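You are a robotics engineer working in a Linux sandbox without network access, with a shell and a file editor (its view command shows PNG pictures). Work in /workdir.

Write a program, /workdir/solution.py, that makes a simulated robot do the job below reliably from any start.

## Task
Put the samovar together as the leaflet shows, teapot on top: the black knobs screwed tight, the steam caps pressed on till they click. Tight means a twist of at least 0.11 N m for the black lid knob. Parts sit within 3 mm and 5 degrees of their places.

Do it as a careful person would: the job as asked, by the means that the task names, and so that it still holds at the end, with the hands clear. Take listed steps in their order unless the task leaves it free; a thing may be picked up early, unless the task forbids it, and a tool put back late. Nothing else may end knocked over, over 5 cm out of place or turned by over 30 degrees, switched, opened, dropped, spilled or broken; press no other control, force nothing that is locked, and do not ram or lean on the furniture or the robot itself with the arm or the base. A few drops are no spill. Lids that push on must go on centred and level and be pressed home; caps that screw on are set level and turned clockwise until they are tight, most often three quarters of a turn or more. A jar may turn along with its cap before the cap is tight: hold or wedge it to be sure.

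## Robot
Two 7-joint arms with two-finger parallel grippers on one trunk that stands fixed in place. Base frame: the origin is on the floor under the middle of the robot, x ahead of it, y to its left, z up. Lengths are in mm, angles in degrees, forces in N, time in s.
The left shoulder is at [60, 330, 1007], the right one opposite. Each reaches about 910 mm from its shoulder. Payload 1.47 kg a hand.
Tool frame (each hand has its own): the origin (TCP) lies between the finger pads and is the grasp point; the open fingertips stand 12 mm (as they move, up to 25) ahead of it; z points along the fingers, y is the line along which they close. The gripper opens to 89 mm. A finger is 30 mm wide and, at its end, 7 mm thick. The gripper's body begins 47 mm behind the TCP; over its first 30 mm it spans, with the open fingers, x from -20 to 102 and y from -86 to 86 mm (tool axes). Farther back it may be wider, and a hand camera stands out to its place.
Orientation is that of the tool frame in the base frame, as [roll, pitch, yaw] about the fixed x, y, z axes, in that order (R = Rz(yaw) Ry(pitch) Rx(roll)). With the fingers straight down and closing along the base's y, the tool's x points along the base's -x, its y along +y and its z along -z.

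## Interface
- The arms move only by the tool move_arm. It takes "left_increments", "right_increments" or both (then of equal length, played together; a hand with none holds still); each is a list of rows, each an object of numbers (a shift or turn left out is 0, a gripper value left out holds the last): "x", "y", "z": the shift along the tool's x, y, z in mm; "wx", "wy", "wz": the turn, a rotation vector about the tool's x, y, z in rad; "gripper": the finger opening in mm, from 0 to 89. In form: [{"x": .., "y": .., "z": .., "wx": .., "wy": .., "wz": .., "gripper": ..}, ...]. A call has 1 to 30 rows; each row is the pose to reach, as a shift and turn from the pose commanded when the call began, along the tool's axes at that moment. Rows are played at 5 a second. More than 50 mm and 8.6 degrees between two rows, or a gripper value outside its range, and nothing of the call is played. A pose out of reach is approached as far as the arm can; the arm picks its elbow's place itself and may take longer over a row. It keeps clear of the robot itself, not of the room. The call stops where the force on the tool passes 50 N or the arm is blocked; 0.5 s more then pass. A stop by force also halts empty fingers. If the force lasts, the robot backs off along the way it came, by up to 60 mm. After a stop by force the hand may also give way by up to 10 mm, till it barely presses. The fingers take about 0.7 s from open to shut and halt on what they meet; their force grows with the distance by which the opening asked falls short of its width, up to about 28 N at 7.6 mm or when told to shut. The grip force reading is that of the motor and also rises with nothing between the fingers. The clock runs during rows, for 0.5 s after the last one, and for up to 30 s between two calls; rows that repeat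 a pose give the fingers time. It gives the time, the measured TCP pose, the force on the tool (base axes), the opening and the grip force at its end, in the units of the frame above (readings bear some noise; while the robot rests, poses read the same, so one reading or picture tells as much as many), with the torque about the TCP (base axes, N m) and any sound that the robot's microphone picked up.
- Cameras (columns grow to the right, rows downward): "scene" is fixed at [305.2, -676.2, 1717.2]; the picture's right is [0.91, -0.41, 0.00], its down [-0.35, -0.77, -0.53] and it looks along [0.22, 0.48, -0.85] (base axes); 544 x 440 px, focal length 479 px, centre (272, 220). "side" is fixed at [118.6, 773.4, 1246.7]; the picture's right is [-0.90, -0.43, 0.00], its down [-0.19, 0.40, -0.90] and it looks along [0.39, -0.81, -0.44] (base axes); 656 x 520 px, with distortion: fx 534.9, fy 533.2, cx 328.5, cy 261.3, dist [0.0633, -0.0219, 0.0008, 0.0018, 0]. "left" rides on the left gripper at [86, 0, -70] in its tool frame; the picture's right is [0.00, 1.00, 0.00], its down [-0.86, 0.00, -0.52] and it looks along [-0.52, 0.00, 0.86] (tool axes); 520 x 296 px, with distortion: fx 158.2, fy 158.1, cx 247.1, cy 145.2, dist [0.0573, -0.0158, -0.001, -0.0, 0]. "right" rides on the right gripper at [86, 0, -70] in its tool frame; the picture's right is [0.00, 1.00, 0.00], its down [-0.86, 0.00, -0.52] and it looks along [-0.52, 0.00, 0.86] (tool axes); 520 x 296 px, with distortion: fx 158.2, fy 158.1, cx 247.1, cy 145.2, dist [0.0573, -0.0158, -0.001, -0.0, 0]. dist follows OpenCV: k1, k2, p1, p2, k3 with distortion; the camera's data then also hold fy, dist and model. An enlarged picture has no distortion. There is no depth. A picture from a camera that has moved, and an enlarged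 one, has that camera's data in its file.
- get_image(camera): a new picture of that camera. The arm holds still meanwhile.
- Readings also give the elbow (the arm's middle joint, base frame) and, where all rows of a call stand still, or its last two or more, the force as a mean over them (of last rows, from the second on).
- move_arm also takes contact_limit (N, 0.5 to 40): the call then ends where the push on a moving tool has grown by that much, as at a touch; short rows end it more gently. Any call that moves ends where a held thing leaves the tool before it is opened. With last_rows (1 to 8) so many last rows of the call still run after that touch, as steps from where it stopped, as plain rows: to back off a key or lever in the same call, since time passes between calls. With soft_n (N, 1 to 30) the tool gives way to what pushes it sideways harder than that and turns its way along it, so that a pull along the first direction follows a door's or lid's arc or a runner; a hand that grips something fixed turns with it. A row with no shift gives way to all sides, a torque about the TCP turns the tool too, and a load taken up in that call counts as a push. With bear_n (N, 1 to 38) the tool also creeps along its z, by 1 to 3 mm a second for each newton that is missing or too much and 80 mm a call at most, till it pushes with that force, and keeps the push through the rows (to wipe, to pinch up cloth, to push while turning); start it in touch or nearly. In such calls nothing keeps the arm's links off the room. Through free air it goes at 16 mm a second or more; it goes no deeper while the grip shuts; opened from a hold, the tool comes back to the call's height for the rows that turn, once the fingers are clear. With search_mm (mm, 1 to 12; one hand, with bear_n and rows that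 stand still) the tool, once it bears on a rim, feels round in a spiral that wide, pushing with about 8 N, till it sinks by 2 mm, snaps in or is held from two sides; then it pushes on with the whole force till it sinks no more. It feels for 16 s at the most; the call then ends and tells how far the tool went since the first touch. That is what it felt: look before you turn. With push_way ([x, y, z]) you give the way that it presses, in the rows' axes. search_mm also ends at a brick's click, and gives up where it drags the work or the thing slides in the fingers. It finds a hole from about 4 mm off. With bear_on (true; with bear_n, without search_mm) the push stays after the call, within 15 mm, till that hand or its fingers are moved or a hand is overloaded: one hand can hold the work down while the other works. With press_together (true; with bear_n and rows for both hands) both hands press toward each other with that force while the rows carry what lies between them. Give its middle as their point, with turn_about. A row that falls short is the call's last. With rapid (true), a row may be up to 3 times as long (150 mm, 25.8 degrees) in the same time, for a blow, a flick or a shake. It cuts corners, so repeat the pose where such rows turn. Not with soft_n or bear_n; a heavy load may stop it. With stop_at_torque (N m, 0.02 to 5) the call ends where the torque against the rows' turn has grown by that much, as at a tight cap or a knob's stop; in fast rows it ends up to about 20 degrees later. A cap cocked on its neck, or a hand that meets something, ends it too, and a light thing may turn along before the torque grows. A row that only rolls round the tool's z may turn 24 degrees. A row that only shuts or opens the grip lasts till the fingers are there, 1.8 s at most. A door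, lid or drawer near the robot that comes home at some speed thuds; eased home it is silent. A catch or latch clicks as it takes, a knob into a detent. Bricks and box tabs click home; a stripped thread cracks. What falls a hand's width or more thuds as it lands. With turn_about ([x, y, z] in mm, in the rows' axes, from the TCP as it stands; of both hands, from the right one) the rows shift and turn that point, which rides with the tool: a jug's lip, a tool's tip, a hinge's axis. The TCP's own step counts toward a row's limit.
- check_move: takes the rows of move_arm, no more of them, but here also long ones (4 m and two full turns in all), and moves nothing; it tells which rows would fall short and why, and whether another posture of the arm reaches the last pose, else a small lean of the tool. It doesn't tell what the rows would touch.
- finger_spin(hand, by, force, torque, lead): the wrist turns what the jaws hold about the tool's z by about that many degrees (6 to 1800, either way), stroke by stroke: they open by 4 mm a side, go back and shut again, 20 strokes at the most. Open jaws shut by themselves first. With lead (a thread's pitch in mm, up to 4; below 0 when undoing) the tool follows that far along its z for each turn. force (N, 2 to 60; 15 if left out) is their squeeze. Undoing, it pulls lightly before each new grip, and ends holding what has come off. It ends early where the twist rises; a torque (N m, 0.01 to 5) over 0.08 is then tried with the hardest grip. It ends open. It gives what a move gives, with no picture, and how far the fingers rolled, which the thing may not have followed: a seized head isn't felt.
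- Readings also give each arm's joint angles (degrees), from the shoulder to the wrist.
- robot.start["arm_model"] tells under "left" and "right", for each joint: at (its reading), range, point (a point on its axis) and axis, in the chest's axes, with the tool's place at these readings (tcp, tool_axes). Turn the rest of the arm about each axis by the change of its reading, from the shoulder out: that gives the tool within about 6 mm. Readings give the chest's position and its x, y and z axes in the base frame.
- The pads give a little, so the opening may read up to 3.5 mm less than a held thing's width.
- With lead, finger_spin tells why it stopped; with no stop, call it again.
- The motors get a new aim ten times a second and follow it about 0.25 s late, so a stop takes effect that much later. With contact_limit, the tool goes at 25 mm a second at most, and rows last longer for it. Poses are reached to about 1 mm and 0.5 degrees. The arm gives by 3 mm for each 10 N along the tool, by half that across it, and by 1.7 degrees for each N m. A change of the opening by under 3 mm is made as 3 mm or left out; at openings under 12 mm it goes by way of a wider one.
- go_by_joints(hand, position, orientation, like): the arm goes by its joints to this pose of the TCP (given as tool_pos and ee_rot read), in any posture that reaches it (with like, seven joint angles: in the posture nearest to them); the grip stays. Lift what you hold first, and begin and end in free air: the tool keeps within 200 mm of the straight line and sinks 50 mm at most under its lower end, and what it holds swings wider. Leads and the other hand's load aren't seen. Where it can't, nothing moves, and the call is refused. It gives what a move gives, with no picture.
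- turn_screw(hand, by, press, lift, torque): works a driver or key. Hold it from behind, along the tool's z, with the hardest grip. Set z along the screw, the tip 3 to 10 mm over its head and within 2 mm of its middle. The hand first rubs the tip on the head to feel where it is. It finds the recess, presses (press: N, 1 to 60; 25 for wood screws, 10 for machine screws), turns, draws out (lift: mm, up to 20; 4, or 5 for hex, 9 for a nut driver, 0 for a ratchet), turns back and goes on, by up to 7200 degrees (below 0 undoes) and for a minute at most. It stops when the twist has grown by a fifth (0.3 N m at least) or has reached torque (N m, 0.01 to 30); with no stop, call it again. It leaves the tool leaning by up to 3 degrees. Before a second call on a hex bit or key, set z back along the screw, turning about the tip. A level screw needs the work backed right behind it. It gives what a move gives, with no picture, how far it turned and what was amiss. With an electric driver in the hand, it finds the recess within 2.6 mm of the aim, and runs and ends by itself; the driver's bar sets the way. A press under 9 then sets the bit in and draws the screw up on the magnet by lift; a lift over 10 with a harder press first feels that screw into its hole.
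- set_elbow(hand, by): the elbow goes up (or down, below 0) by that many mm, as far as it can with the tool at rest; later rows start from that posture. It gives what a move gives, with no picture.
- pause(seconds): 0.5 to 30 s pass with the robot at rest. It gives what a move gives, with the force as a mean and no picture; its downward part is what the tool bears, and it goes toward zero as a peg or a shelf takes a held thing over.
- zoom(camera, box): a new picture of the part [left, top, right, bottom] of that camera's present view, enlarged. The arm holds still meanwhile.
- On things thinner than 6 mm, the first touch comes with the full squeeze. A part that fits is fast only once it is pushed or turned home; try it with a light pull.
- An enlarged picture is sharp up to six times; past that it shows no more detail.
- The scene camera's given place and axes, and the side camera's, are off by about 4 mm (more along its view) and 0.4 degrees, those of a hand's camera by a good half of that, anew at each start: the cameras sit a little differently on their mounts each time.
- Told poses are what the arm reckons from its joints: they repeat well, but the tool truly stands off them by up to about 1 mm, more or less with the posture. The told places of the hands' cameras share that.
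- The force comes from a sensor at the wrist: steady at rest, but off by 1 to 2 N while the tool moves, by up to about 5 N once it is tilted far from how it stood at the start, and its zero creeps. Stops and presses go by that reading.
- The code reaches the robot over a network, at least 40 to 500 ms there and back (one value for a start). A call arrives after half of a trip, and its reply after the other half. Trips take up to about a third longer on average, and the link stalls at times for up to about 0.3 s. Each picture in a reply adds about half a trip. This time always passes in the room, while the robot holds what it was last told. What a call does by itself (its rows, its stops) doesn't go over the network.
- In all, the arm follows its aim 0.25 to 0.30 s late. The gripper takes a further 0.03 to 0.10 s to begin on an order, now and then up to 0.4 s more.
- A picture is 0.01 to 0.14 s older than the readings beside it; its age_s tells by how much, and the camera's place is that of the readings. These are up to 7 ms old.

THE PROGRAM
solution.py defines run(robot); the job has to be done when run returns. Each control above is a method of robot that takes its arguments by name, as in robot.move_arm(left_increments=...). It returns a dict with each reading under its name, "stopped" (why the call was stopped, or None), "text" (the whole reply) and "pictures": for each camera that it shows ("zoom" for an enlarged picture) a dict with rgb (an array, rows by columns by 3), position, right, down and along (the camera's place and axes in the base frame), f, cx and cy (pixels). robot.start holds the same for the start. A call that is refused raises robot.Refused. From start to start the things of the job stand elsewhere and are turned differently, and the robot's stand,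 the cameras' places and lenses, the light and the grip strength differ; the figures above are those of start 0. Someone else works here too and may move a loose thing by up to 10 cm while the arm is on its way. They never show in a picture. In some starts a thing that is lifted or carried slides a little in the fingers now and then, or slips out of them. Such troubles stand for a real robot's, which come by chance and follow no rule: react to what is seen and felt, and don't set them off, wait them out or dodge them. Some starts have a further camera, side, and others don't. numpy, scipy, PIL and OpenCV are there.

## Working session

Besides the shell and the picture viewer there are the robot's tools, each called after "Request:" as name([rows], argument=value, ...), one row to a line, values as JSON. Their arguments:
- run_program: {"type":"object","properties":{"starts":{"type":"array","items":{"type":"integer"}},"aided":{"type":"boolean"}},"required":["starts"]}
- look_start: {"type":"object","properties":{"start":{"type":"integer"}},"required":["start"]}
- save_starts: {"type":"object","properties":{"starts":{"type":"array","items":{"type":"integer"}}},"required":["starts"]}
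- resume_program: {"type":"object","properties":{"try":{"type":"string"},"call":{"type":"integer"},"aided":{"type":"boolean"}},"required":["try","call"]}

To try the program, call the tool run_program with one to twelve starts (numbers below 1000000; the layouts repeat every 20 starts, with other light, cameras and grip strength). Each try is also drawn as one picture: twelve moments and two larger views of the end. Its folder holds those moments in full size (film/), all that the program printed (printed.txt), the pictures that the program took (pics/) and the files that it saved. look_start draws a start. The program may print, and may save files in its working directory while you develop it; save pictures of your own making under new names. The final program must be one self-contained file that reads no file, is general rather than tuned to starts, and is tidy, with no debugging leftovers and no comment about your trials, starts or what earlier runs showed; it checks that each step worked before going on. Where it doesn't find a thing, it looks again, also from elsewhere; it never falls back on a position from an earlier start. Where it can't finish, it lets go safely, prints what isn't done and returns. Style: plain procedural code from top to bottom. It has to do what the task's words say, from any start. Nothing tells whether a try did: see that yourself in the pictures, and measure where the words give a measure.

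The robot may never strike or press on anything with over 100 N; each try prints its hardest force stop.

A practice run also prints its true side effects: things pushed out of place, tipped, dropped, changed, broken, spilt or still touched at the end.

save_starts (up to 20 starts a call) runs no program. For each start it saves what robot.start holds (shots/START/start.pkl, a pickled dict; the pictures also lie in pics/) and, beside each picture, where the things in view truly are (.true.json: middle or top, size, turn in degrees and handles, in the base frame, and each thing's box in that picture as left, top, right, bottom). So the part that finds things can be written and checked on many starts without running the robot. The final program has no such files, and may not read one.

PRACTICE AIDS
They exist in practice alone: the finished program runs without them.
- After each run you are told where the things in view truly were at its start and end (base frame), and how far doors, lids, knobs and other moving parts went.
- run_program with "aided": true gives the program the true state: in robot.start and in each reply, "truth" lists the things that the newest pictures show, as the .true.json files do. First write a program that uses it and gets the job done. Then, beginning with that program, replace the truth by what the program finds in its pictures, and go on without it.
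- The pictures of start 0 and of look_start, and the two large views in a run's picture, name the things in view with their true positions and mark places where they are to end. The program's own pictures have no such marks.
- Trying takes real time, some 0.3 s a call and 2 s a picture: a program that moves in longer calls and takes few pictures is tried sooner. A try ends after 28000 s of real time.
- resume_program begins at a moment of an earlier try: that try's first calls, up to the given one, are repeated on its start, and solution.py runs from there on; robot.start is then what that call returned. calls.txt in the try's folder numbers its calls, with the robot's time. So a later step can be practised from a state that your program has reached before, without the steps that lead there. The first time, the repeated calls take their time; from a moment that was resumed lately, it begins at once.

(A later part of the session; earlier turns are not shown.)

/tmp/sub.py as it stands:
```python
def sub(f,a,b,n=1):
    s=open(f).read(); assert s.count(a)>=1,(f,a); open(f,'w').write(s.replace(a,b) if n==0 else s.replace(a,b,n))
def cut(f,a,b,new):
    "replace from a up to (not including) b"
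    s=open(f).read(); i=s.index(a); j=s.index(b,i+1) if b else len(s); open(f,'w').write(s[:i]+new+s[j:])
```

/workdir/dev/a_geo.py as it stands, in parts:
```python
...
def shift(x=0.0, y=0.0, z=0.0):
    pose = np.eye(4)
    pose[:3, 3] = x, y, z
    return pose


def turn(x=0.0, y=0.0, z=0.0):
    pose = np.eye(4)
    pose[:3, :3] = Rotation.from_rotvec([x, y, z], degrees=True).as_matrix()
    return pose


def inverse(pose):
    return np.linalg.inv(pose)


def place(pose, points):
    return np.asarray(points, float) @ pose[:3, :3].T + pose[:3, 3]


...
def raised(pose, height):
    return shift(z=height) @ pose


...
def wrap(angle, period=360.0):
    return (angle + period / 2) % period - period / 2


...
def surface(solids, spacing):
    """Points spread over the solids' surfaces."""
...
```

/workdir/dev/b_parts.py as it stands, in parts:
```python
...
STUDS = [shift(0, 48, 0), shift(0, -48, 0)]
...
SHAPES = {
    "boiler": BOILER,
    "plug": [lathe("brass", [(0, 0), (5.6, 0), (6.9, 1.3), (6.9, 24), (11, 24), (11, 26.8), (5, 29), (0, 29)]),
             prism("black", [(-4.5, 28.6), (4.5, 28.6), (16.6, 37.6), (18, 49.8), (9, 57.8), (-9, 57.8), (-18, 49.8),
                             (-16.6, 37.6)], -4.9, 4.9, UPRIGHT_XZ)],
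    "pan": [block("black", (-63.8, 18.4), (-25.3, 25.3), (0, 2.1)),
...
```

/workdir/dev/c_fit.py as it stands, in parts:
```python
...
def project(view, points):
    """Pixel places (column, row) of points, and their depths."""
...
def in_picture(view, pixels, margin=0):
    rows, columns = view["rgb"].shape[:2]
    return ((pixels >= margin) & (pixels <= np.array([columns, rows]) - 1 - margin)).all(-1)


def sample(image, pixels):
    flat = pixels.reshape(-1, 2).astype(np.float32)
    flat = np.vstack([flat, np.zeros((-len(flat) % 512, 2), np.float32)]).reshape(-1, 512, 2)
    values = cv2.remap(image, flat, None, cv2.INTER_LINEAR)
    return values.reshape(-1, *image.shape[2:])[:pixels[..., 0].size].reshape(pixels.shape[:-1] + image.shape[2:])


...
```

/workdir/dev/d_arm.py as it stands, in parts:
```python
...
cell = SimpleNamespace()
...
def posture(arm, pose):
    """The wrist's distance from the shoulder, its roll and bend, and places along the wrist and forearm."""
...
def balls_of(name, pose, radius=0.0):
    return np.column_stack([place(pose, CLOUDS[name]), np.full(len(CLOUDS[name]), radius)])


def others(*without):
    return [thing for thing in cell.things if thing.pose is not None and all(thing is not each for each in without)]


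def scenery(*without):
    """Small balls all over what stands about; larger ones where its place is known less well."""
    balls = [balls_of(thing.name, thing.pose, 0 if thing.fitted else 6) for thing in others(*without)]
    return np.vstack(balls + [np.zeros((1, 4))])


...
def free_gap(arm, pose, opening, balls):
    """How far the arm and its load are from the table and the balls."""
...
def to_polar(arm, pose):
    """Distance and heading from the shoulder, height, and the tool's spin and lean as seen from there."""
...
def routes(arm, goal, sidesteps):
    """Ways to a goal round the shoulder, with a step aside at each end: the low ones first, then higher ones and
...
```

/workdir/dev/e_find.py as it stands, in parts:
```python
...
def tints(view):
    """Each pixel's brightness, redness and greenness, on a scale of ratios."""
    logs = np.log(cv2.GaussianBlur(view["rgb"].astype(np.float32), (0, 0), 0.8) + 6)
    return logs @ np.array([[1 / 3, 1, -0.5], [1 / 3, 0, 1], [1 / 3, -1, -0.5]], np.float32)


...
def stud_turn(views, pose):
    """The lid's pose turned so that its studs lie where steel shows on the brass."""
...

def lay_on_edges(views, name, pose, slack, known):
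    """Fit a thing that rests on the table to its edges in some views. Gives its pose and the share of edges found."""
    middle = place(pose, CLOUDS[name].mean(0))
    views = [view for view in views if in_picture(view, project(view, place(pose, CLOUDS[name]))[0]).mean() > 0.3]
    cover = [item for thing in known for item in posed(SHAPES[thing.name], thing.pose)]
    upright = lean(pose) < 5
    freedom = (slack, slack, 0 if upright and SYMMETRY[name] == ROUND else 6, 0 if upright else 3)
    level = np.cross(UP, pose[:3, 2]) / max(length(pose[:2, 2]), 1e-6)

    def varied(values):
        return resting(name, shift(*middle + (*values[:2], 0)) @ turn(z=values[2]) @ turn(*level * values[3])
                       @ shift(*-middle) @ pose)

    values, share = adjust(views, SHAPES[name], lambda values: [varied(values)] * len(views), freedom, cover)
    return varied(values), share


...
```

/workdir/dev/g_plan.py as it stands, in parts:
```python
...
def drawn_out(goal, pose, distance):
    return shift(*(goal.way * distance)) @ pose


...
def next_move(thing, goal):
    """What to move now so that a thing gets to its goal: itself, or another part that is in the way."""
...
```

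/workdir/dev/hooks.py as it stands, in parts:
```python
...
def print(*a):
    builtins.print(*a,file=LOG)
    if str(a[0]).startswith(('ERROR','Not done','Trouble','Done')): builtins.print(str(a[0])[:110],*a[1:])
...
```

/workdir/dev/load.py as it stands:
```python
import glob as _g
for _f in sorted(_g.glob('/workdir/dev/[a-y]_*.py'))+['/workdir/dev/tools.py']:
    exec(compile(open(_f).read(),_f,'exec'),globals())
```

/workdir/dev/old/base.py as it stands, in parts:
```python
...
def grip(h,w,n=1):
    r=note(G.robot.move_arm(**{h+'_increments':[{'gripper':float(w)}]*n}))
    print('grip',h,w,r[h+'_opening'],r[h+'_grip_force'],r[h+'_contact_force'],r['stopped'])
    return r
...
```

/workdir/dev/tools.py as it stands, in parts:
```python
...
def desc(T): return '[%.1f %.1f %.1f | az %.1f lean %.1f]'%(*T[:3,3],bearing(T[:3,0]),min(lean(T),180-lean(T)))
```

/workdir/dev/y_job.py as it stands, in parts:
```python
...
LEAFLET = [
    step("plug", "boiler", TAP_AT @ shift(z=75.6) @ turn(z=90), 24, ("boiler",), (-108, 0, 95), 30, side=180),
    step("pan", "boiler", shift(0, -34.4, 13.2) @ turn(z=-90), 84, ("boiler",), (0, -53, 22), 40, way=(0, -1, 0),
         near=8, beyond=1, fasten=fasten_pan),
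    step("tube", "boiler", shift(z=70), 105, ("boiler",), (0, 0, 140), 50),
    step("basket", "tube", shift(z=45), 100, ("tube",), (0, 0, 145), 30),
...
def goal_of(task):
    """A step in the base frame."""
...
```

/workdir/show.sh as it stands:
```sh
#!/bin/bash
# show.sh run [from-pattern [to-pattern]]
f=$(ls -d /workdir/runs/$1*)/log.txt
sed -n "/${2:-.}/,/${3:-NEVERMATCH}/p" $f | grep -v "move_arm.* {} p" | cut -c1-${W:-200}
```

```bash
cd /workdir; W=170 ./show.sh 019_start49 . "STEP knob" | grep -v "^    #" | head -90; ls runs/019_start49 | head -30
```

```text
  look_for leaflet 8 False [695.6 -437.7 740.0 | az -0.1 lean 0.0] L0 2s
  look_for boiler 8 False [594.0 -110.4 740.0 | az -0.5 lean 0.0] L0 10s
  fit_mount 7 views share 0.72 [-0.08 -1.97  2.03 -0.02 -0.08 -0.01] [594.7 -109.7 739.9 | az -0.0 lean 0.0]
  fit_mount 5 views share 0.82 [ 0.01  3.24  1.52 -0.09 -0.25  0.19] [594.0 -110.3 740.3 | az 0.1 lean 0.0]
  look_for leaflet 8 False [696.9 -446.0 740.3 | az -0.1 lean 0.0] L0 2s
  look_for lid 8 False [452.9 117.2 740.3 | az 86.4 lean 0.0] L0 2s
  look_for teapot 8 False [518.3 -351.4 740.3 | az 46.6 lean 0.0] L0 1s
  look_for tube 8 False [693.7 167.7 740.3 | az 0.0 lean 0.0] L0 1s
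  look_for crown 8 False [529.9 356.7 740.3 | az 4.0 lean 0.0] L0 1s
  look_for pan 8 False [375.9 -136.9 740.3 | az 104.5 lean 0.0] L0 3s
  look_for basket 8 False [791.7 -11.7 740.3 | az -4.0 lean 0.0] L0 2s
  look_for strainer 8 False [605.9 -590.6 740.3 | az -8.0 lean 0.0] L0 2s
  look_for teapot lid 8 False [383.1 -359.2 740.3 | az -8.0 lean 0.0] L0 1s
  look_for ring 8 False [399.7 -251.1 740.3 | az 0.0 lean 0.0] L0 1s
  look_for plug 8 False [641.5 -378.8 740.3 | az 169.1 lean 0.0] L0 2s
  look_for knob 8 False [755.0 -91.5 740.3 | az 4.0 lean 0.0] L0 1s
  look_for knob 8 False [418.3 269.6 740.3 | az 8.0 lean 0.0] L0 1s
  look_for cap 8 False [550.6 182.1 740.3 | az -4.0 lean 0.0] L0 1s
  look_for cap 8 False [651.7 266.3 740.3 | az -4.0 lean 0.0] L0 1s
  look_for lid 2 False [453.1 117.7 740.3 | az 84.5 lean 0.0] L0 1s
  look_for teapot 2 False [517.8 -351.4 740.3 | az 46.3 lean 0.0] L0 1s
  stock3 #58 missing []
  == state 0 at call 58
STEP plug final  right [641.5 -378.8 799.9 | az -100.9 lean 0.0] [486.1 -110.5 875.5 | az -179.9 lean 0.0] [-13. -16.  -8. 148.  33.  40. -87.] real 229
  fit4 #61 locate plug share 0.61 d[ 0.27 -0.03 -0.09  0.    0.   -0.86] -> [641.8 -378.8 740.2 | az 168.3 lean 0.0]
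  fit5 #66 check_hold plug share 0.67 d[-0.06  0.85 -1.33  0.14  0.22 -0.43] -> [641.7 -378.2 769.2 | az 167.8 lean 0.3]
  fit6 #70 sight plug share 0.65 d[0.87 0.36 0.27 0.   0.   0.  ] -> [486.9 -110.2 835.6 | az 0.0 lean 0.0]
  fit7 #71 check_hold plug share 0.63 d[ 0.24 -0.23  1.56 -0.29  0.25  0.31] -> [486.3 -110.3 856.6 | az 90.0 lean 0.2]
  fit8 #74 check_hold plug share 0.60 d[ 0.78 -0.12  0.13 -0.07 -0.87  0.05] -> [488.4 -110.5 814.6 | az 90.1 lean 0.8]
  fit9 #77 seen_pose plug share 0.70 d[-0.4  -0.1   0.36  0.12 -0.43  0.22] -> [486.6 -110.3 816.3 | az 90.3 lean 0.5]
  == state 1 at call 77
STEP teapot relay  right [517.8 -351.4 816.3 | az 46.3 lean 0.0] [457.8 -451.4 816.3 | az 46.3 lean 0.0] [  66.    6.  -39.  119.    4.   57. -156.] real 274
  fit10 #80 locate teapot share 0.79 d[ 0.04  0.93 -0.13  0.    0.   -0.15] -> [517.8 -350.5 740.2 | az 46.1 lean 0.0]
  fit11 #85 check_hold teapot share 0.83 d[-1.24 -1.08 -0.73 -0.2   0.21 -0.01] -> [516.4 -351.7 769.2 | az 46.1 lean 0.3]
  fit12 #87 check_hold teapot share 0.80 d[-0.18 -0.04 -0.07 -0.02  0.09 -0.  ] -> [458.3 -451.4 761.8 | az 46.1 lean 0.1]
STEP pan final  right [359.7 -74.2 768.2 | az -75.5 lean 62.0] [595.0 -209.2 781.4 | az 90.1 lean 62.0] [ 17.  -1. -34. 137.  -1.  44. -63.] real 301
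  fit13 #94 locate pan share 0.72 d[-0.17  0.74 -0.16  0.    0.   -0.1 ] -> [375.7 -136.2 740.2 | az 104.4 lean 0.0]
  fit14 #99 check_hold pan share 0.81 d[ 0.84 -0.35 -0.58  0.26  0.09  0.43] -> [375.9 -136.6 769.3 | az 104.9 lean 0.4]
  fit15 #103 sight pan share 0.66 d[-0.3   0.52 -0.13  0.    0.   -0.48] -> [594.7 -162.4 762.2 | az -0.5 lean 0.0]
  fit16 #104 check_hold pan share 0.75 d[ 0.12 -0.18 -0.34 -0.22 -0.06 -0.09] -> [594.6 -243.1 752.7 | az -90.0 lean 0.1]
  fit17 #108 sight pan share 0.50 d[-0.16 -1.28  0.12  0.    0.    0.1 ] -> [594.5 -163.7 762.5 | az 0.1 lean 0.0]
  fit18 #109 seen_pose pan share 0.70 d[-0.02  0.51 -0.89  0.11  0.2   0.26] -> [594.6 -144.6 752.6 | az -90.0 lean 0.2]
  fit19 #112 seen_pose pan share 0.73 d[ 0.57 -0.2  -1.17 -0.48  0.15  0.  ] -> [595.2 -145.3 752.4 | az -90.3 lean 0.5]
  == state 2 at call 112
STEP tube final  left [689.4 167.7 882.1 | az 0.0 lean 24.0] [591.7 -107.7 952.1 | az -45.3 lean 24.0] [ -4. -24. -36. 114. -14.  87.  14.] real 363
  fit20 #117 locate tube share 0.46 d[-0.35 -0.18 -0.08  0.    0.    0.  ] -> [693.4 167.6 740.3 | az 0.0 lean 0.0]
  fit21 #122 check_hold tube share 0.77 d[ 0.86 -0.53 -0.94 -0.34 -0.31  0.41] -> [694.0 167.2 769.1 | az 0.4 lean 0.4]
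  fit22 #124 sight tube share 0.88 d[-0.65  0.47 -0.04  0.    0.    0.  ] -> [594.1 -110.3 880.3 | az 0.0 lean 0.0]
  fit23 #125 check_hold tube share 0.63 d[ 0.3   0.05  0.24  0.04 -0.06 -0.08] -> [594.5 -110.8 929.7 | az -45.3 lean 0.1]
  fit24 #130 seen_pose tube share 0.68 d[ 1.13  0.91 -0.01  0.1  -0.45 -0.  ] -> [595.2 -109.3 810.3 | az -45.3 lean 0.5]
  == state 3 at call 130
STEP basket final  right [791.6 -11.7 871.7 | az 26.0 lean 24.0] [595.2 -109.3 986.7 | az -45.3 lean 24.0] [-38. -19. -10. 114.  -3.  85.   3.] real 399
  fit25 #136 locate basket share 0.74 d[ 0.65  1.43 -0.32  0.    0.    0.  ] -> [792.3 -10.3 740.0 | az 26.0 lean 0.0]
  fit26 #142 check_hold basket share 0.92 d[-0.26 -0.27 -0.93 -0.16 -0.    0.18] -> [789.9 -9.9 768.1 | az 25.6 lean 0.4]
  fit27 #144 sight basket share 0.84 d[-0.73  0.06 -0.08  0.    0.    0.  ] -> [594.5 -109.3 955.3 | az 0.0 lean 0.0]
  fit28 #145 check_hold basket share 0.80 d[ 0.19 -0.42  0.1  -0.21 -0.09  0.1 ] -> [594.9 -109.1 969.6 | az -45.1 lean 0.3]
  fit29 #150 seen_pose basket share 0.72 d[ 0.61  0.18 -1.   -0.06 -0.02 -0.  ] -> [595.1 -109.1 854.3 | az -45.3 lean 0.1]
  == state 4 at call 150
STEP lid final  right [453.1 117.7 776.9 | az 39.5 lean 0.0] [594.5 -109.3 944.9 | az -45.3 lean 0.0] [ 30.  13.   2.  94. -26.  69.  87.] real 442
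  fit30 #153 locate lid share 0.85 d[ 0.58  0.23 -0.66  0.    0.    0.83] -> [453.6 118.0 739.7 | az -94.6 lean 0.0]
  fit31 #158 check_hold lid share 0.83 d[-0.05  0.08 -0.2   0.2  -0.08  1.52] -> [453.8 118.0 769.2 | az -93.2 lean 0.3]
  fit32 #161 sight lid share 0.62 d[-0.22  0.39 -0.65  0.    0.    0.  ] -> [594.3 -108.9 966.7 | az 0.0 lean 0.0]
  fit33 #163 check_hold lid share 0.80 d[-0.17  0.19  0.02  0.2   0.54  0.27] -> [593.3 -109.1 981.6 | az 180.0 lean 0.5]
  fit34 #168 seen_pose lid share 0.79 d[-0.12  0.04 -0.78 -0.19  0.03 -0.93] -> [594.2 -108.9 907.6 | az 178.8 lean 0.2]
  == state 5 at call 168
STEP knob final  right [750.8 -100.1 777.6 | az -116.0 lean 8.0] [593.0 -166.5 956.1 | az -91.2 lean 8.0] [20. 20.  3. 87. -2. 73. 70.] real 481
  fit35 #170 locate knob share 0.61 d[-0.04  0.31 -0.14  0.    0.    0.  ] -> [755.0 -91.2 740.2 | az -116.0 lean 0.0]
  fit36 #175 check_hold knob share 0.79 d[ 0.93  1.63 -1.09  0.04  0.09 -0.08] -> [756.5 -89.2 770.3 | az -116.1 lean 0.1]
Trouble with the lid knob: stopped in row 7 (right hand): the held thing left the tool
  recover #176
  look_for knob 8 True [819.5 -53.4 751.9 | az 29.8 lean 89.8] L90 5s
  look_for knob 2 True [819.7 -53.0 752.4 | az 29.4 lean 88.7] L91 1s
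  stock38 #202 missing []
STEP knob final  right [422.1 260.7 777.6 | az -67.0 lean 8.0] [593.0 -166.5 956.1 | az -91.2 lean 8.0] [ -8.  58.  38.  57. -18.  60. -46.] real 557
  fit39 #205 locate knob share 0.07 d[ 6.66 21.6   0.04  0.    0.    0.  ] -> [425.0 291.2 740.4 | az -67.0 lean 0.0]
Trouble with the lid knob: it is not where it was
  recover #205
  look_for knob 8 True [392.6 191.8 740.3 | az -4.0 lean 0.0] L0 4s
  look_for knob 2 True [392.4 191.7 740.3 | az 0.0 lean 0.0] L0 1s
  stock41 #231 missing []
STEP knob final  right [395.9 185.7 776.7 | az -60.0 lean 0.0] [593.0 -163.8 955.2 | az -91.2 lean 0.0] [ -4. -24. -36. 113. -14.  87.  13.] real 620
  fit42 #235 locate knob share 0.77 d[ 0.71  0.51 -0.19  0.    0.    0.  ] -> [393.1 192.2 740.1 | az -60.0 lean 0.0]
  fit43 #240 check_hold knob share 0.84 d[-0.41  0.93 -1.02  0.03  0.2  -0.  ] -> [393.0 193.4 768.7 | az -60.0 lean 0.3]
  fit44 #243 sight knob share 0.68 d[ 0.21 -0.78 -1.14  0.    0.    1.65] -> [594.4 -109.6 922.2 | az 1.7 lean 0.0]
  fit45 #244 check_hold knob share 0.73 d[-0.03 -0.7   0.86  0.27  0.05  0.  ] -> [592.5 -158.1 945.7 | az -91.3 lean 0.2]
  fit46 #247 check_hold knob share 0.77 d[ 0.02  0.2  -0.15  0.13 -0.04 -0.  ] -> [595.1 -157.3 926.7 | az -89.8 lean 0.3]
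  fit47 #249 sight knob share 0.63 d[-0.06  0.38 -0.84  0.    0.   -2.44] -> [594.3 -109.3 922.5 | az -2.4 lean 0.0]
  fit48 #250 check_hold knob share 0.71 d[-0.04 -0.31  0.24 -0.15  0.1   0.  ] -> [594.8 -157.7 943.9 | az -89.8 lean 0.3]
  fit49 #253 check_hold knob share 0.76 d[ 0.06  0.33 -0.26  0.19 -0.11 -0.  ] -> [592.2 -156.7 926.4 | az -91.7 lean 0.1]
  fit50 #255 sight knob share 0.66 d[-0.2  -0.12 -1.04  0.    0.   -0.6 ] -> [594.1 -109.4 922.3 | az -0.6 lean 0.0]
calls.txt
film
film.png
fit001.jpg
fit002.jpg
fit003.jpg
fit004.jpg
fit005.jpg
fit006.jpg
fit007.jpg
fit008.jpg
fit009.jpg
fit010.jpg
fit011.jpg
fit012.jpg
fit013.jpg
fit014.jpg
fit015.jpg
fit016.jpg
fit017.jpg
fit018.jpg
fit019.jpg
fit020.jpg
fit021.jpg
fit022.jpg
fit023.jpg
fit024.jpg
fit025.jpg
fit026.jpg
fit027.jpg
```

```bash
cd /workdir; python dev/mont.py pics/m.png 2 1 runs/019_start49/fit001.jpg runs/019_start49/fit030.jpg runs/019_start49/fit034.jpg runs/019_start49/fit044.jpg; python -c "
from PIL import Image
for f in ['001','030','034']: print(Image.open('runs/019_start49/fit%s.jpg'%f).size)"; cat dev/mont.py
```

```text
(1042, 297)
(520, 295)
(520, 295)
import sys, glob
from PIL import Image, ImageDraw
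def mont(files,out,cols=3,scale=1.0):
    ims=[Image.open(f).convert('RGB') for f in files]
    ims=[i.resize((int(i.width*scale),int(i.height*scale)),Image.LANCZOS) for i in ims]
    w=max(i.width for i in ims); rows=[ims[k:k+cols] for k in range(0,len(ims),cols)]
    H=sum(max(i.height for i in r) for r in rows)
    M=Image.new('RGB',(w*min(cols,len(ims)),H)); y=0; k=0
    for r in rows:
        for c,i in enumerate(r):
            M.paste(i,(c*w,y)); ImageDraw.Draw(M).text((c*w+3,y+2),files[k].split('/')[-1][:-4],fill=(255,255,0)); k+=1
        y+=max(i.height for i in r)
    M.save(out)
if __name__=='__main__':
    out,cols,scale=sys.argv[1],int(sys.argv[2]),float(sys.argv[3])
    mont(sys.argv[4:],out,cols,scale)
```

View /workdir/pics/m.png

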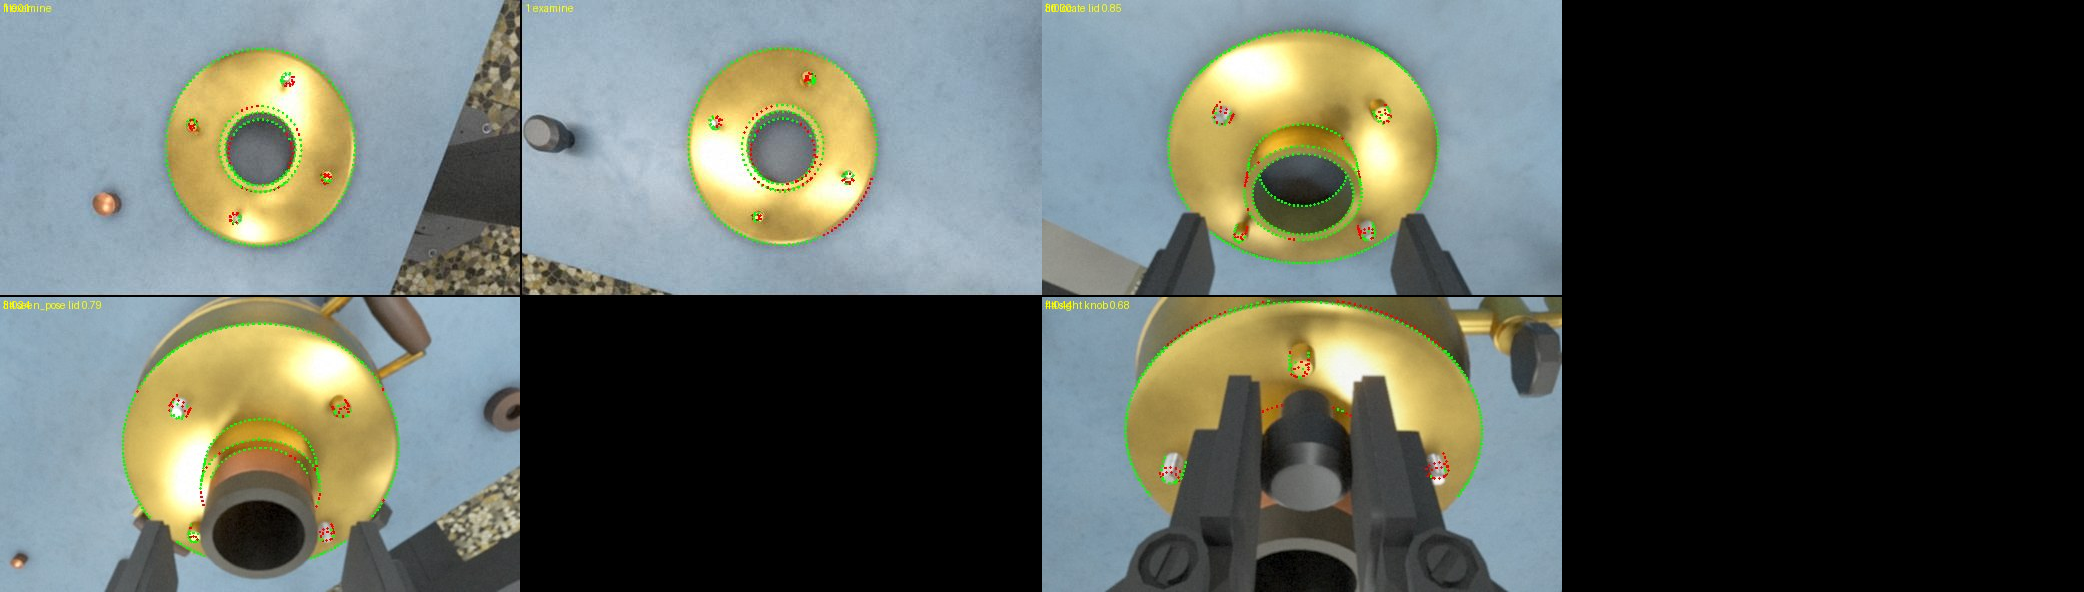

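```bash
cd /workdir; cat > test/stud.py <<'E'
exec(open('dev/load.py').read())
cell.table=740.3
for run in sys.argv[1:]:
    V=pickle.load(open(f'runs/{run}/views.pkl','rb'))
    for e in V:
        if e[1]=='examine' and e[2]=='lid':
            views,pose=e[3],e[4]
            for v in views:
                for a in (0,90,180,270):
                    px=project(v,place(pose@turn(z=a)@STUDS[0],[(0,0,17),(0,0,20)]))[0]
                    print(run,a,px.round(),sample(tints(v)[...,1],px),sample(v['rgb'],px).tolist())
            print(desc(pose),desc(stud_turn(views,pose)))
E
OMP_NUM_THREADS=1 python test/stud.py 019_start49 019_start41
```

```text
019_start49 0 [[325. 178.]
 [326. 178.]] [0.97 0.98] [[241, 194, 90], [244, 193, 86]]
019_start49 90 [[287.  80.]
 [288.  78.]] [0.15 0.07] [[205, 194, 178], [254, 249, 240]]
019_start49 180 [[193. 124.]
 [192. 123.]] [1.05 1.05] [[219, 175, 72], [217, 174, 71]]
019_start49 270 [[235. 218.]
 [234. 218.]] [0.28 0.33] [[179, 167, 143], [171, 158, 129]]
019_start49 0 [[235. 216.]
 [234. 217.]] [0.53 0.53] [[255, 255, 149], [255, 255, 148]]
019_start49 90 [[325. 178.]
 [326. 178.]] [0.22 0.21] [[165, 158, 131], [199, 192, 163]]
019_start49 180 [[288.  79.]
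 [288.  77.]] [1.07 1.06] [[202, 160, 73], [209, 162, 73]]
019_start49 270 [[193. 122.]
 [192. 121.]] [0.16 0.12] [[207, 195, 180], [243, 235, 224]]
[453.1 117.7 740.3 | az 84.5 lean 0.0] [453.1 117.7 740.3 | az 84.5 lean 0.0]
019_start41 0 [[305.  91.]
 [306.  90.]] [0.03 0.01] [[255, 255, 252], [255, 255, 255]]
019_start41 90 [[202. 105.]
 [201. 104.]] [1.11 1.11] [[234, 183, 73], [233, 182, 73]]
019_start41 180 [[217. 209.]
 [217. 209.]] [0.18 0.15] [[179, 168, 152], [174, 164, 150]]
019_start41 270 [[315. 196.]
 [315. 197.]] [1.14 1.14] [[228, 176, 69], [227, 175, 68]]
019_start41 0 [[315. 196.]
 [316. 196.]] [0.13 0.07] [[252, 245, 232], [255, 251, 242]]
019_start41 90 [[306.  90.]
 [306.  89.]] [1.16 1.15] [[212, 162, 62], [211, 162, 61]]
019_start41 180 [[202. 104.]
 [201. 103.]] [0.11 0.11] [[220, 210, 196], [220, 211, 197]]
019_start41 270 [[218. 208.]
 [217. 208.]] [0.48 0.47] [[255, 248, 155], [255, 249, 155]]
[467.5 155.8 739.2 | az 163.9 lean 0.0] [467.5 155.8 739.2 | az 163.9 lean 0.0]
```

```bash
cd /workdir; cat > /tmp/s.py <<'E'
exec(open('dev/load.py').read())
cell.table=740.3
V=pickle.load(open(f'runs/019_start49/views.pkl','rb'))
e=[e for e in V if e[1]=='examine' and e[2]=='lid'][0]
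views,pose=e[3],e[4]
angles = np.arange(0, 360, 2)
spots = np.array([place(pose @ turn(z=angle) @ STUDS[0], [(0, 0, 17), (0, 0, 20)]) for angle in angles])
for view in views:
    pixels = project(view, spots)[0]
    red = np.where(in_picture(view, pixels, 2).all(1), sample(tints(view)[..., 1], pixels).mean(1), np.nan)
    print(red[::3])
    print(np.nan_to_num(np.minimum(np.roll(red, 5), np.roll(red, -5)) - red).clip(0, 0.6)[::3])
import inspect as I_
print(I_.getsource(stud_turn))
E
OMP_NUM_THREADS=1 python /tmp/s.py; grep -n "stud_turn" dev/*.py
```

```text
[0.97 1.17 1.11 1.12 1.1  1.11 1.08 1.08 1.08 1.07 1.03 0.86 0.55 0.23 0.1  0.11 0.51 0.94 1.05 1.06 1.06 1.05 1.05 1.03 1.03 1.01 0.99 1.01 1.01 1.05 1.05 1.35 1.11
 1.14 1.12 1.12 1.1  1.15 1.12 1.13 1.11 1.13 1.1  1.11 1.03 0.31 0.28 0.14 0.32 0.7  1.02 1.1  1.09 1.12 1.15 1.17 1.14 1.13 1.12 1.15]
[0.15 0.   0.   0.   0.   0.   0.   0.   0.   0.   0.   0.   0.   0.   0.08 0.04 0.   0.   0.   0.   0.   0.   0.   0.   0.   0.03 0.02 0.03 0.   0.   0.   0.   0.
 0.   0.01 0.01 0.04 0.   0.   0.03 0.   0.   0.   0.   0.   0.   0.   0.   0.   0.   0.   0.   0.   0.   0.   0.   0.   0.   0.   0.  ]
[0.53 1.27 1.14 1.09 1.09 1.12 1.09 1.1  1.07 1.02 0.7  0.39 0.16 0.06 0.13 0.21 0.59 1.04 1.06 1.04 1.02 1.05 1.   1.   1.03 1.02 1.02 1.02 1.05 1.14 1.06 1.11 1.16
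 1.14 1.14 1.14 1.16 1.14 1.15 1.12 1.14 1.11 1.12 1.08 1.06 0.14 0.43 0.11 0.   0.   0.   0.   0.12 0.39 0.72 0.96 1.04 1.07 1.1  1.1 ]
[0.56 0.   0.   0.03 0.04 0.   0.   0.   0.   0.   0.   0.   0.   0.24 0.   0.   0.   0.   0.   0.   0.   0.   0.01 0.   0.   0.   0.   0.   0.   0.   0.01 0.   0.
 0.   0.   0.01 0.   0.   0.   0.   0.   0.02 0.   0.   0.   0.1  0.   0.   0.   0.   0.   0.   0.   0.   0.   0.   0.   0.   0.   0.  ]
def stud_turn(views, pose):
    """The lid's pose turned so that its studs lie where steel shows on the brass."""
    angles = np.arange(0, 360, 2)
    spots = np.array([place(pose @ turn(z=angle) @ STUDS[0], [(0, 0, 17), (0, 0, 20)]) for angle in angles])
    paler = np.zeros(len(angles))
    for view in views:
        pixels = project(view, spots)[0]
        red = np.where(in_picture(view, pixels, 2).all(1), sample(tints(view)[..., 1], pixels).mean(1), np.nan)
        paler += np.nan_to_num(np.minimum(np.roll(red, 5), np.roll(red, -5)) - red).clip(0, 0.6)
    return pose @ turn(z=angles[paler.reshape(2, -1).sum(0).argmax()])

dev/e_find.py:163:def stud_turn(views, pose):
dev/e_find.py:244:    return stud_turn(views, pose) if name == "lid" else pose
```

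```bash
cd /workdir; ls runs; cat test/sdata.py test/sfind.py; python - <<'E'
exec(open('/tmp/sub.py').read())
cut('dev/e_find.py','def stud_turn(','def lay_on_edges(','''def steel_round(views, pose):
    """For each turn of the lid (every 2 degrees), how much steel shows where its studs would be. Glare tells nothing."""
    stud = surface(SHAPES["lid"][1:2], 2)
    spots = np.array([place(pose @ turn(z=angle), stud[stud[:, 2] > 13]) for angle in range(0, 360, 2)])
    steel = np.zeros(len(spots))
    for view in views:
        pixels = project(view, spots)[0]
        seen, red = in_picture(view, pixels, 2), sample(tints(view)[..., 1], pixels)
        if seen.mean() > 0.5:
            paler = np.percentile(red[seen], 70) - red
            steel += (seen & (sample(view["rgb"], pixels).max(-1) < 245) & (paler > 0.5) & (paler < 1.2)).mean(1)
    return steel.reshape(2, -1).sum(0)


def stud_turn(views, pose):
    return pose @ turn(z=2 * steel_round(views, pose).argmax())


''')
E
cat > test/stud.py <<'E'
exec(open('dev/load.py').read())
cell.table=740.3
for run in sorted(glob.glob('runs/01[2-9]*')+glob.glob('runs/0[2-9]*')):
    try: V=pickle.load(open(f'{run}/views.pkl','rb'))
    except Exception as e: continue
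    out=[]
    for e in V:
        if not isinstance(e,tuple) or len(e)<6: continue
        if e[2]=='lid' and e[1] in('examine','locate','seen_pose','inspect'):
            views,pose=(e[3],e[4]) if e[1]=='examine' else ([e[3]],e[5])
            s=steel_round(views,pose); k=s.argmax()
            out.append('%s %+d %.2f/%.2f'%(e[1][:3],wrap(2*k,180),s[k],np.roll(s,-k)[12:79].max()))
    if out: print(run[5:],' | '.join(out))
E
OMP_NUM_THREADS=1 python test/stud.py
```

```text
002_start0
003_start5
004_start3
005_start3
006_start1
006_start18
007_start2
008_start4
009_start4
010_start3
011_start12
012_start4
013_start4
014_start4
015_start4
016_start0
016_start1
016_start2
016_start3
016_start5
016_start6
016_start7
016_start8
017_start1
018_start20
018_start21
018_start22
018_start23
018_start24
018_start25
018_start26
018_start27
018_start29
018_start30
018_start31
018_start33
019_start41
019_start49
019_start53
exec(open('dev/load.py').read())
def survey_data(r):
    d=pickle.load(open(f'runs/{r}/survey.pkl','rb')); views,st=d[0],d[-1]
    T={}
    for v in views:
        for t in v[3]:
            if t['name'] in NAMES: T[(t['name'],tuple(t['centre']))]=t
    return views,st,list(T.values())
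RUNS=[r[5:-11] for r in sorted(glob.glob('runs/*/survey.pkl'))]
exec(open('test/sdata.py').read())
for r in RUNS:
    if sys.argv[1:] and not any(a in r for a in sys.argv[1:]): continue
    vs,st,T=survey_data(r); set_up(SimpleNamespace(start=st)); t0=time.time()
    log=[l for l in open(f'runs/{r}/log.txt') if l.startswith('calibrated')] if os.path.exists(f'runs/{r}/log.txt') else []
    M={l.split()[1]:np.array(l[l.index('[')+1:l.index(']')].split(),float) for l in log}
    views=[]
    for v in vs:
        arm=cell.arms[v[1]]; arm.pose=v[2]; views.append(dict(v[0],arm=arm,tool=v[2],hand=hand_solids(arm)))
    for arm in cell.arms.values(): arm.tint=table_tint([v for v in views if v['arm'] is arm])
    measure_table(views)
    for th in cell.things[:2]: look_for(th,views)
    for h in M: cell.arms[h].mount=moved(cell.arms[h].mount,M[h])
    cell.leaflet.missing=True; examine=lambda *a:None
    take_stock([dict(v,camera=v['tool']@v['arm'].mount) for v in views],False)
    out=[]
    for th in cell.things:
        if th.missing: out.append(th.name+':NONE'); continue
        c=[truth_pose(t) for t in T if NAMES[t['name']]==th.name]; p=th.pose
        if not c: continue
        q=min(c,key=lambda q:length(q[:3,3]-p[:3,3])); e=length(q[:3,3]-p[:3,3]); a=wrap(bearing(p[:3,0])-bearing(q[:3,0]),360/SYMMETRY[th.name])
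        out.append(th.name[:3]+'%.0f'%e+('/%.0f'%a if SYMMETRY[th.name]<ROUND else ''))
    print(r[4:],' '.join(out),'%.0fs'%(time.time()-t0),flush=True)
012_start4 loc +0 1.73/0.07
016_start2 loc +0 1.80/0.22 | ins +20 2.00/1.00
016_start6 loc +0 1.88/0.00 | ins +0 1.65/1.00
016_start8 loc +0 1.73/0.05 | ins +0 1.78/1.00
018_start21 loc +0 1.68/0.82 | ins +0 1.85/1.00
018_start23 loc +0 1.92/0.00 | ins +0 1.77/1.00
018_start24 loc +0 1.87/0.10 | ins +0 1.82/1.00
018_start25 loc +0 1.78/0.43 | ins +0 1.77/1.00
018_start31 loc +0 1.95/0.82 | ins +0 1.85/1.00
019_start41 exa +0 2.68/0.15 | loc +0 1.77/0.03 | see +0 1.57/1.00
019_start49 exa -88 2.92/0.00 | loc -90 1.70/0.00 | see -90 1.67/1.00
019_start53 exa +0 3.22/0.00
```

```bash
cd /workdir; W=190 ./show.sh 019_start53 | grep -v "^    #" | sed -n '1,48p'; ls runs/019_start53/*.pkl
```

```text
  look_for leaflet 8 False [682.2 -284.9 740.0 | az 1.5 lean 0.0] L0 2s
  look_for boiler 8 False [593.2 41.3 740.0 | az 0.6 lean 0.0] L0 11s
  fit_mount 7 views share 0.75 [ 0.69 -2.68 -2.02 -0.32 -0.09 -0.17] [593.4 41.7 740.5 | az -0.1 lean 0.0]
  fit_mount 7 views share 0.76 [ 1.74 -1.33 -0.98  0.31  0.1  -0.03] [595.2 40.6 739.9 | az 0.0 lean 0.0]
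  look_for leaflet 8 False [683.0 -293.3 739.9 | az 1.6 lean 0.0] L0 2s
  look_for lid 8 False [457.6 334.7 739.9 | az 11.4 lean 0.0] L0 4s
  look_for teapot 8 False [448.3 -247.0 739.9 | az -14.0 lean 0.0] L0 1s
  look_for tube 8 False [787.4 42.1 739.9 | az -4.0 lean 0.0] L0 1s
  look_for crown 8 False [787.4 333.3 739.9 | az -4.0 lean 0.0] L0 1s
  look_for pan 8 False [583.4 -142.1 739.9 | az 85.5 lean 0.0] L0 5s
  look_for basket 8 False [729.4 117.0 739.9 | az -4.0 lean 0.0] L0 1s
  look_for strainer 8 False [558.4 -366.8 739.9 | az 8.0 lean 0.0] L0 1s
  look_for teapot lid 8 False [373.6 2.3 739.9 | az 8.0 lean 0.0] L0 1s
  look_for ring 8 False [400.1 -98.4 739.9 | az 8.0 lean 0.0] L0 1s
  look_for plug 8 False [394.0 167.8 739.9 | az -11.2 lean 0.0] L0 1s
  look_for knob 8 False [364.4 -117.7 739.9 | az 0.0 lean 0.0] L0 1s
  look_for knob 8 False [441.3 -158.8 739.9 | az 4.0 lean 0.0] L0 1s
  look_for cap 8 False [709.8 167.2 739.9 | az 8.0 lean 0.0] L0 0s
  look_for cap 8 False [452.9 199.6 739.9 | az 0.0 lean 0.0] L0 0s
  look_for lid 2 False [457.2 334.5 739.9 | az -168.7 lean 0.0] L0 1s
  look_for teapot 2 False [448.5 -247.4 739.9 | az 166.2 lean 0.0] L0 1s
  stock3 #63 missing []
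  == state 0 at call 63
STEP plug final  left [394.0 167.8 799.5 | az 78.8 lean 0.0] [487.3 40.5 875.1 | az -180.0 lean 0.0] [-11. -22. -30. 114. -11.  86.  11.] real 244
  fit4 #66 locate plug share 0.70 d[-0.04 -1.42 -0.13  0.    0.   -6.24] -> [393.9 166.4 739.8 | az -17.5 lean 0.0]
  fit5 #71 check_hold plug share 0.80 d[ 0.15 -0.54 -0.92 -0.02 -0.19 -0.21] -> [393.7 166.3 769.3 | az -17.6 lean 0.2]
  fit6 #75 sight plug share 0.71 d[ 0.   -0.13  0.09  0.    0.    0.  ] -> [487.2 40.4 835.0 | az 0.0 lean 0.0]
  fit7 #76 check_hold plug share 0.71 d[-0.6  -0.08  0.49 -0.08  0.88 -0.07] -> [486.4 40.3 854.5 | az 90.2 lean 1.1]
  fit8 #81 seen_pose plug share 0.81 d[-0.57  0.09  1.11 -0.08 -0.33  0.15] -> [486.7 40.5 816.6 | az 90.2 lean 0.3]
  == state 1 at call 81
STEP pan relay  right [582.8 -150.1 766.3 | az -94.5 lean 0.0] [435.2 -379.9 766.3 | az 90.0 lean 0.0] [-47. -19.  -3. 114.  -1.  84.   1.] real 283
  fit9 #87 locate pan share 0.77 d[-0.71 -0.49  0.16  0.    0.   -0.15] -> [582.7 -142.6 740.1 | az 85.4 lean 0.0]
  fit10 #92 check_hold pan share 0.70 d[ 0.11 -0.29  0.05 -0.16 -0.1  -0.21] -> [582.7 -143.5 770.1 | az 85.2 lean 0.1]
  fit11 #95 check_hold pan share 0.73 d[ 0.07 -0.11  0.13 -0.29 -0.17 -0.03] -> [434.9 -387.8 762.4 | az -90.1 lean 0.6]
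STEP pan final  right [435.4 -453.4 767.8 | az 89.9 lean 62.0] [595.2 -58.8 781.0 | az 90.0 lean 62.0] [-28.  -1.  21. 147.   1.  34. -98.] real 325
  fit12 #101 locate pan share 0.74 d[ 0.64  0.01 -0.02  0.    0.    0.05] -> [436.1 -388.6 739.9 | az -90.0 lean 0.0]
  fit13 #106 check_hold pan share 0.81 d[ 0.15  0.15  0.37 -0.12  0.07 -0.3 ] -> [436.8 -389.1 770.6 | az -90.3 lean 0.1]
Trouble with the ash pan: there is no free way for the right hand
  recover #106
  fit14 #109 check_hold pan share 0.83 d[-0.09 -0.09 -0.18 -0.36 -0.18  0.01] -> [434.9 -389.2 762.1 | az -90.4 lean 0.5]
  stock15 #133 missing []
STEP pan final  right [435.4 -453.2 767.8 | az 90.1 lean 62.0] [595.2 -58.8 781.0 | az 90.0 lean 62.0] [-34. -42.  16. 137.  14.  69. -12.] real 448
  fit16 #135 locate pan share 0.79 d[0.16 0.54 0.1  0.   0.   0.23] -> [435.4 -387.8 740.0 | az -89.6 lean 0.0]
  fit17 #140 check_hold pan share 0.82 d[ 0.25 -0.28  0.31 -0.14  0.1  -0.28] -> [435.8 -388.1 770.6 | az -89.9 lean 0.2]
Trouble with the ash pan: there is no free way for the right hand
  recover #140
  fit18 #143 check_hold pan share 0.82 d[-0.13 -0.15 -0.17 -0.34 -0.23  0.05] -> [434.3 -389.2 761.5 | az -89.8 lean 0.5]
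  stock19 #167 missing []
runs/019_start53/joints.pkl
runs/019_start53/state_0.pkl
runs/019_start53/state_1.pkl
runs/019_start53/views.pkl
```

```bash
cd /workdir; cat > /tmp/r.py <<'E'
exec(open('dev/load.py').read())
st,_=pickle.load(open('runs/019_start53/state_1.pkl','rb')); vars(cell).update(st)
pan=[t for t in cell.things if t.name=='pan'][0]
pan.pose=shift(435.4,-387.8,740)@turn(z=-90)
goal=goal_of(LEAFLET[1]); m=next_move(pan,goal); arm=m.arm
arm.pose=raised(m.start@m.grip.pose,30); arm.hold=inverse(m.grip.pose); arm.load=pan; arm.opening=15
J=pickle.load(open('runs/019_start53/joints.pkl','rb')); arm.joints=np.array([j for j in J if j[0]==106][0][5]); print(arm.joints)
g=drawn_out(goal,m.end,goal.entry+15)@m.grip.pose
balls=scenery(pan)
print([free_gap(arm,e,15,balls) for e in (arm.pose,g)],to_polar(arm,arm.pose),to_polar(arm,g),[posture(arm,e)[:3] for e in (arm.pose,g)])
for ss in [((0,0,0),(0,0,0)),((0,0,0),(-70,0,10))]:
  for poses in routes(arm,g,ss):
    gaps=[free_gap(arm,p,15,balls) for p in poses]; sp=[posture(arm,p)[0] for p in poses]
    k=np.argmin(gaps); p=poses[k]
    who=[(t.name,round(free_gap(arm,p,15,balls_of(t.name,t.pose,6)))) for t in others(pan) if free_gap(arm,p,15,balls_of(t.name,t.pose,6))<15]
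    print(len(poses),'gap %.0f at %d'%(min(gaps),k),desc(p),'span %.0f..%.0f'%(min(sp),max(sp)),who)
E
OMP_NUM_THREADS=1 python /tmp/r.py | cut -c1-220 | head -40;  python dev/mont.py pics/m.png 1 1 runs/019_start53/fit002.jpg runs/019_start53/fit015.jpg
```

```text
Traceback (most recent call last):
  File "/tmp/r.py", line 7, in <module>
    J=pickle.load(open('runs/019_start53/joints.pkl','rb')); arm.joints=np.array([j for j in J if j[0]==106][0][5]); print(arm.joints)
                                                                                 ~~~~~~~~~~~~~~~~~~~~~~~~~~~^^^
IndexError: list index out of range
```

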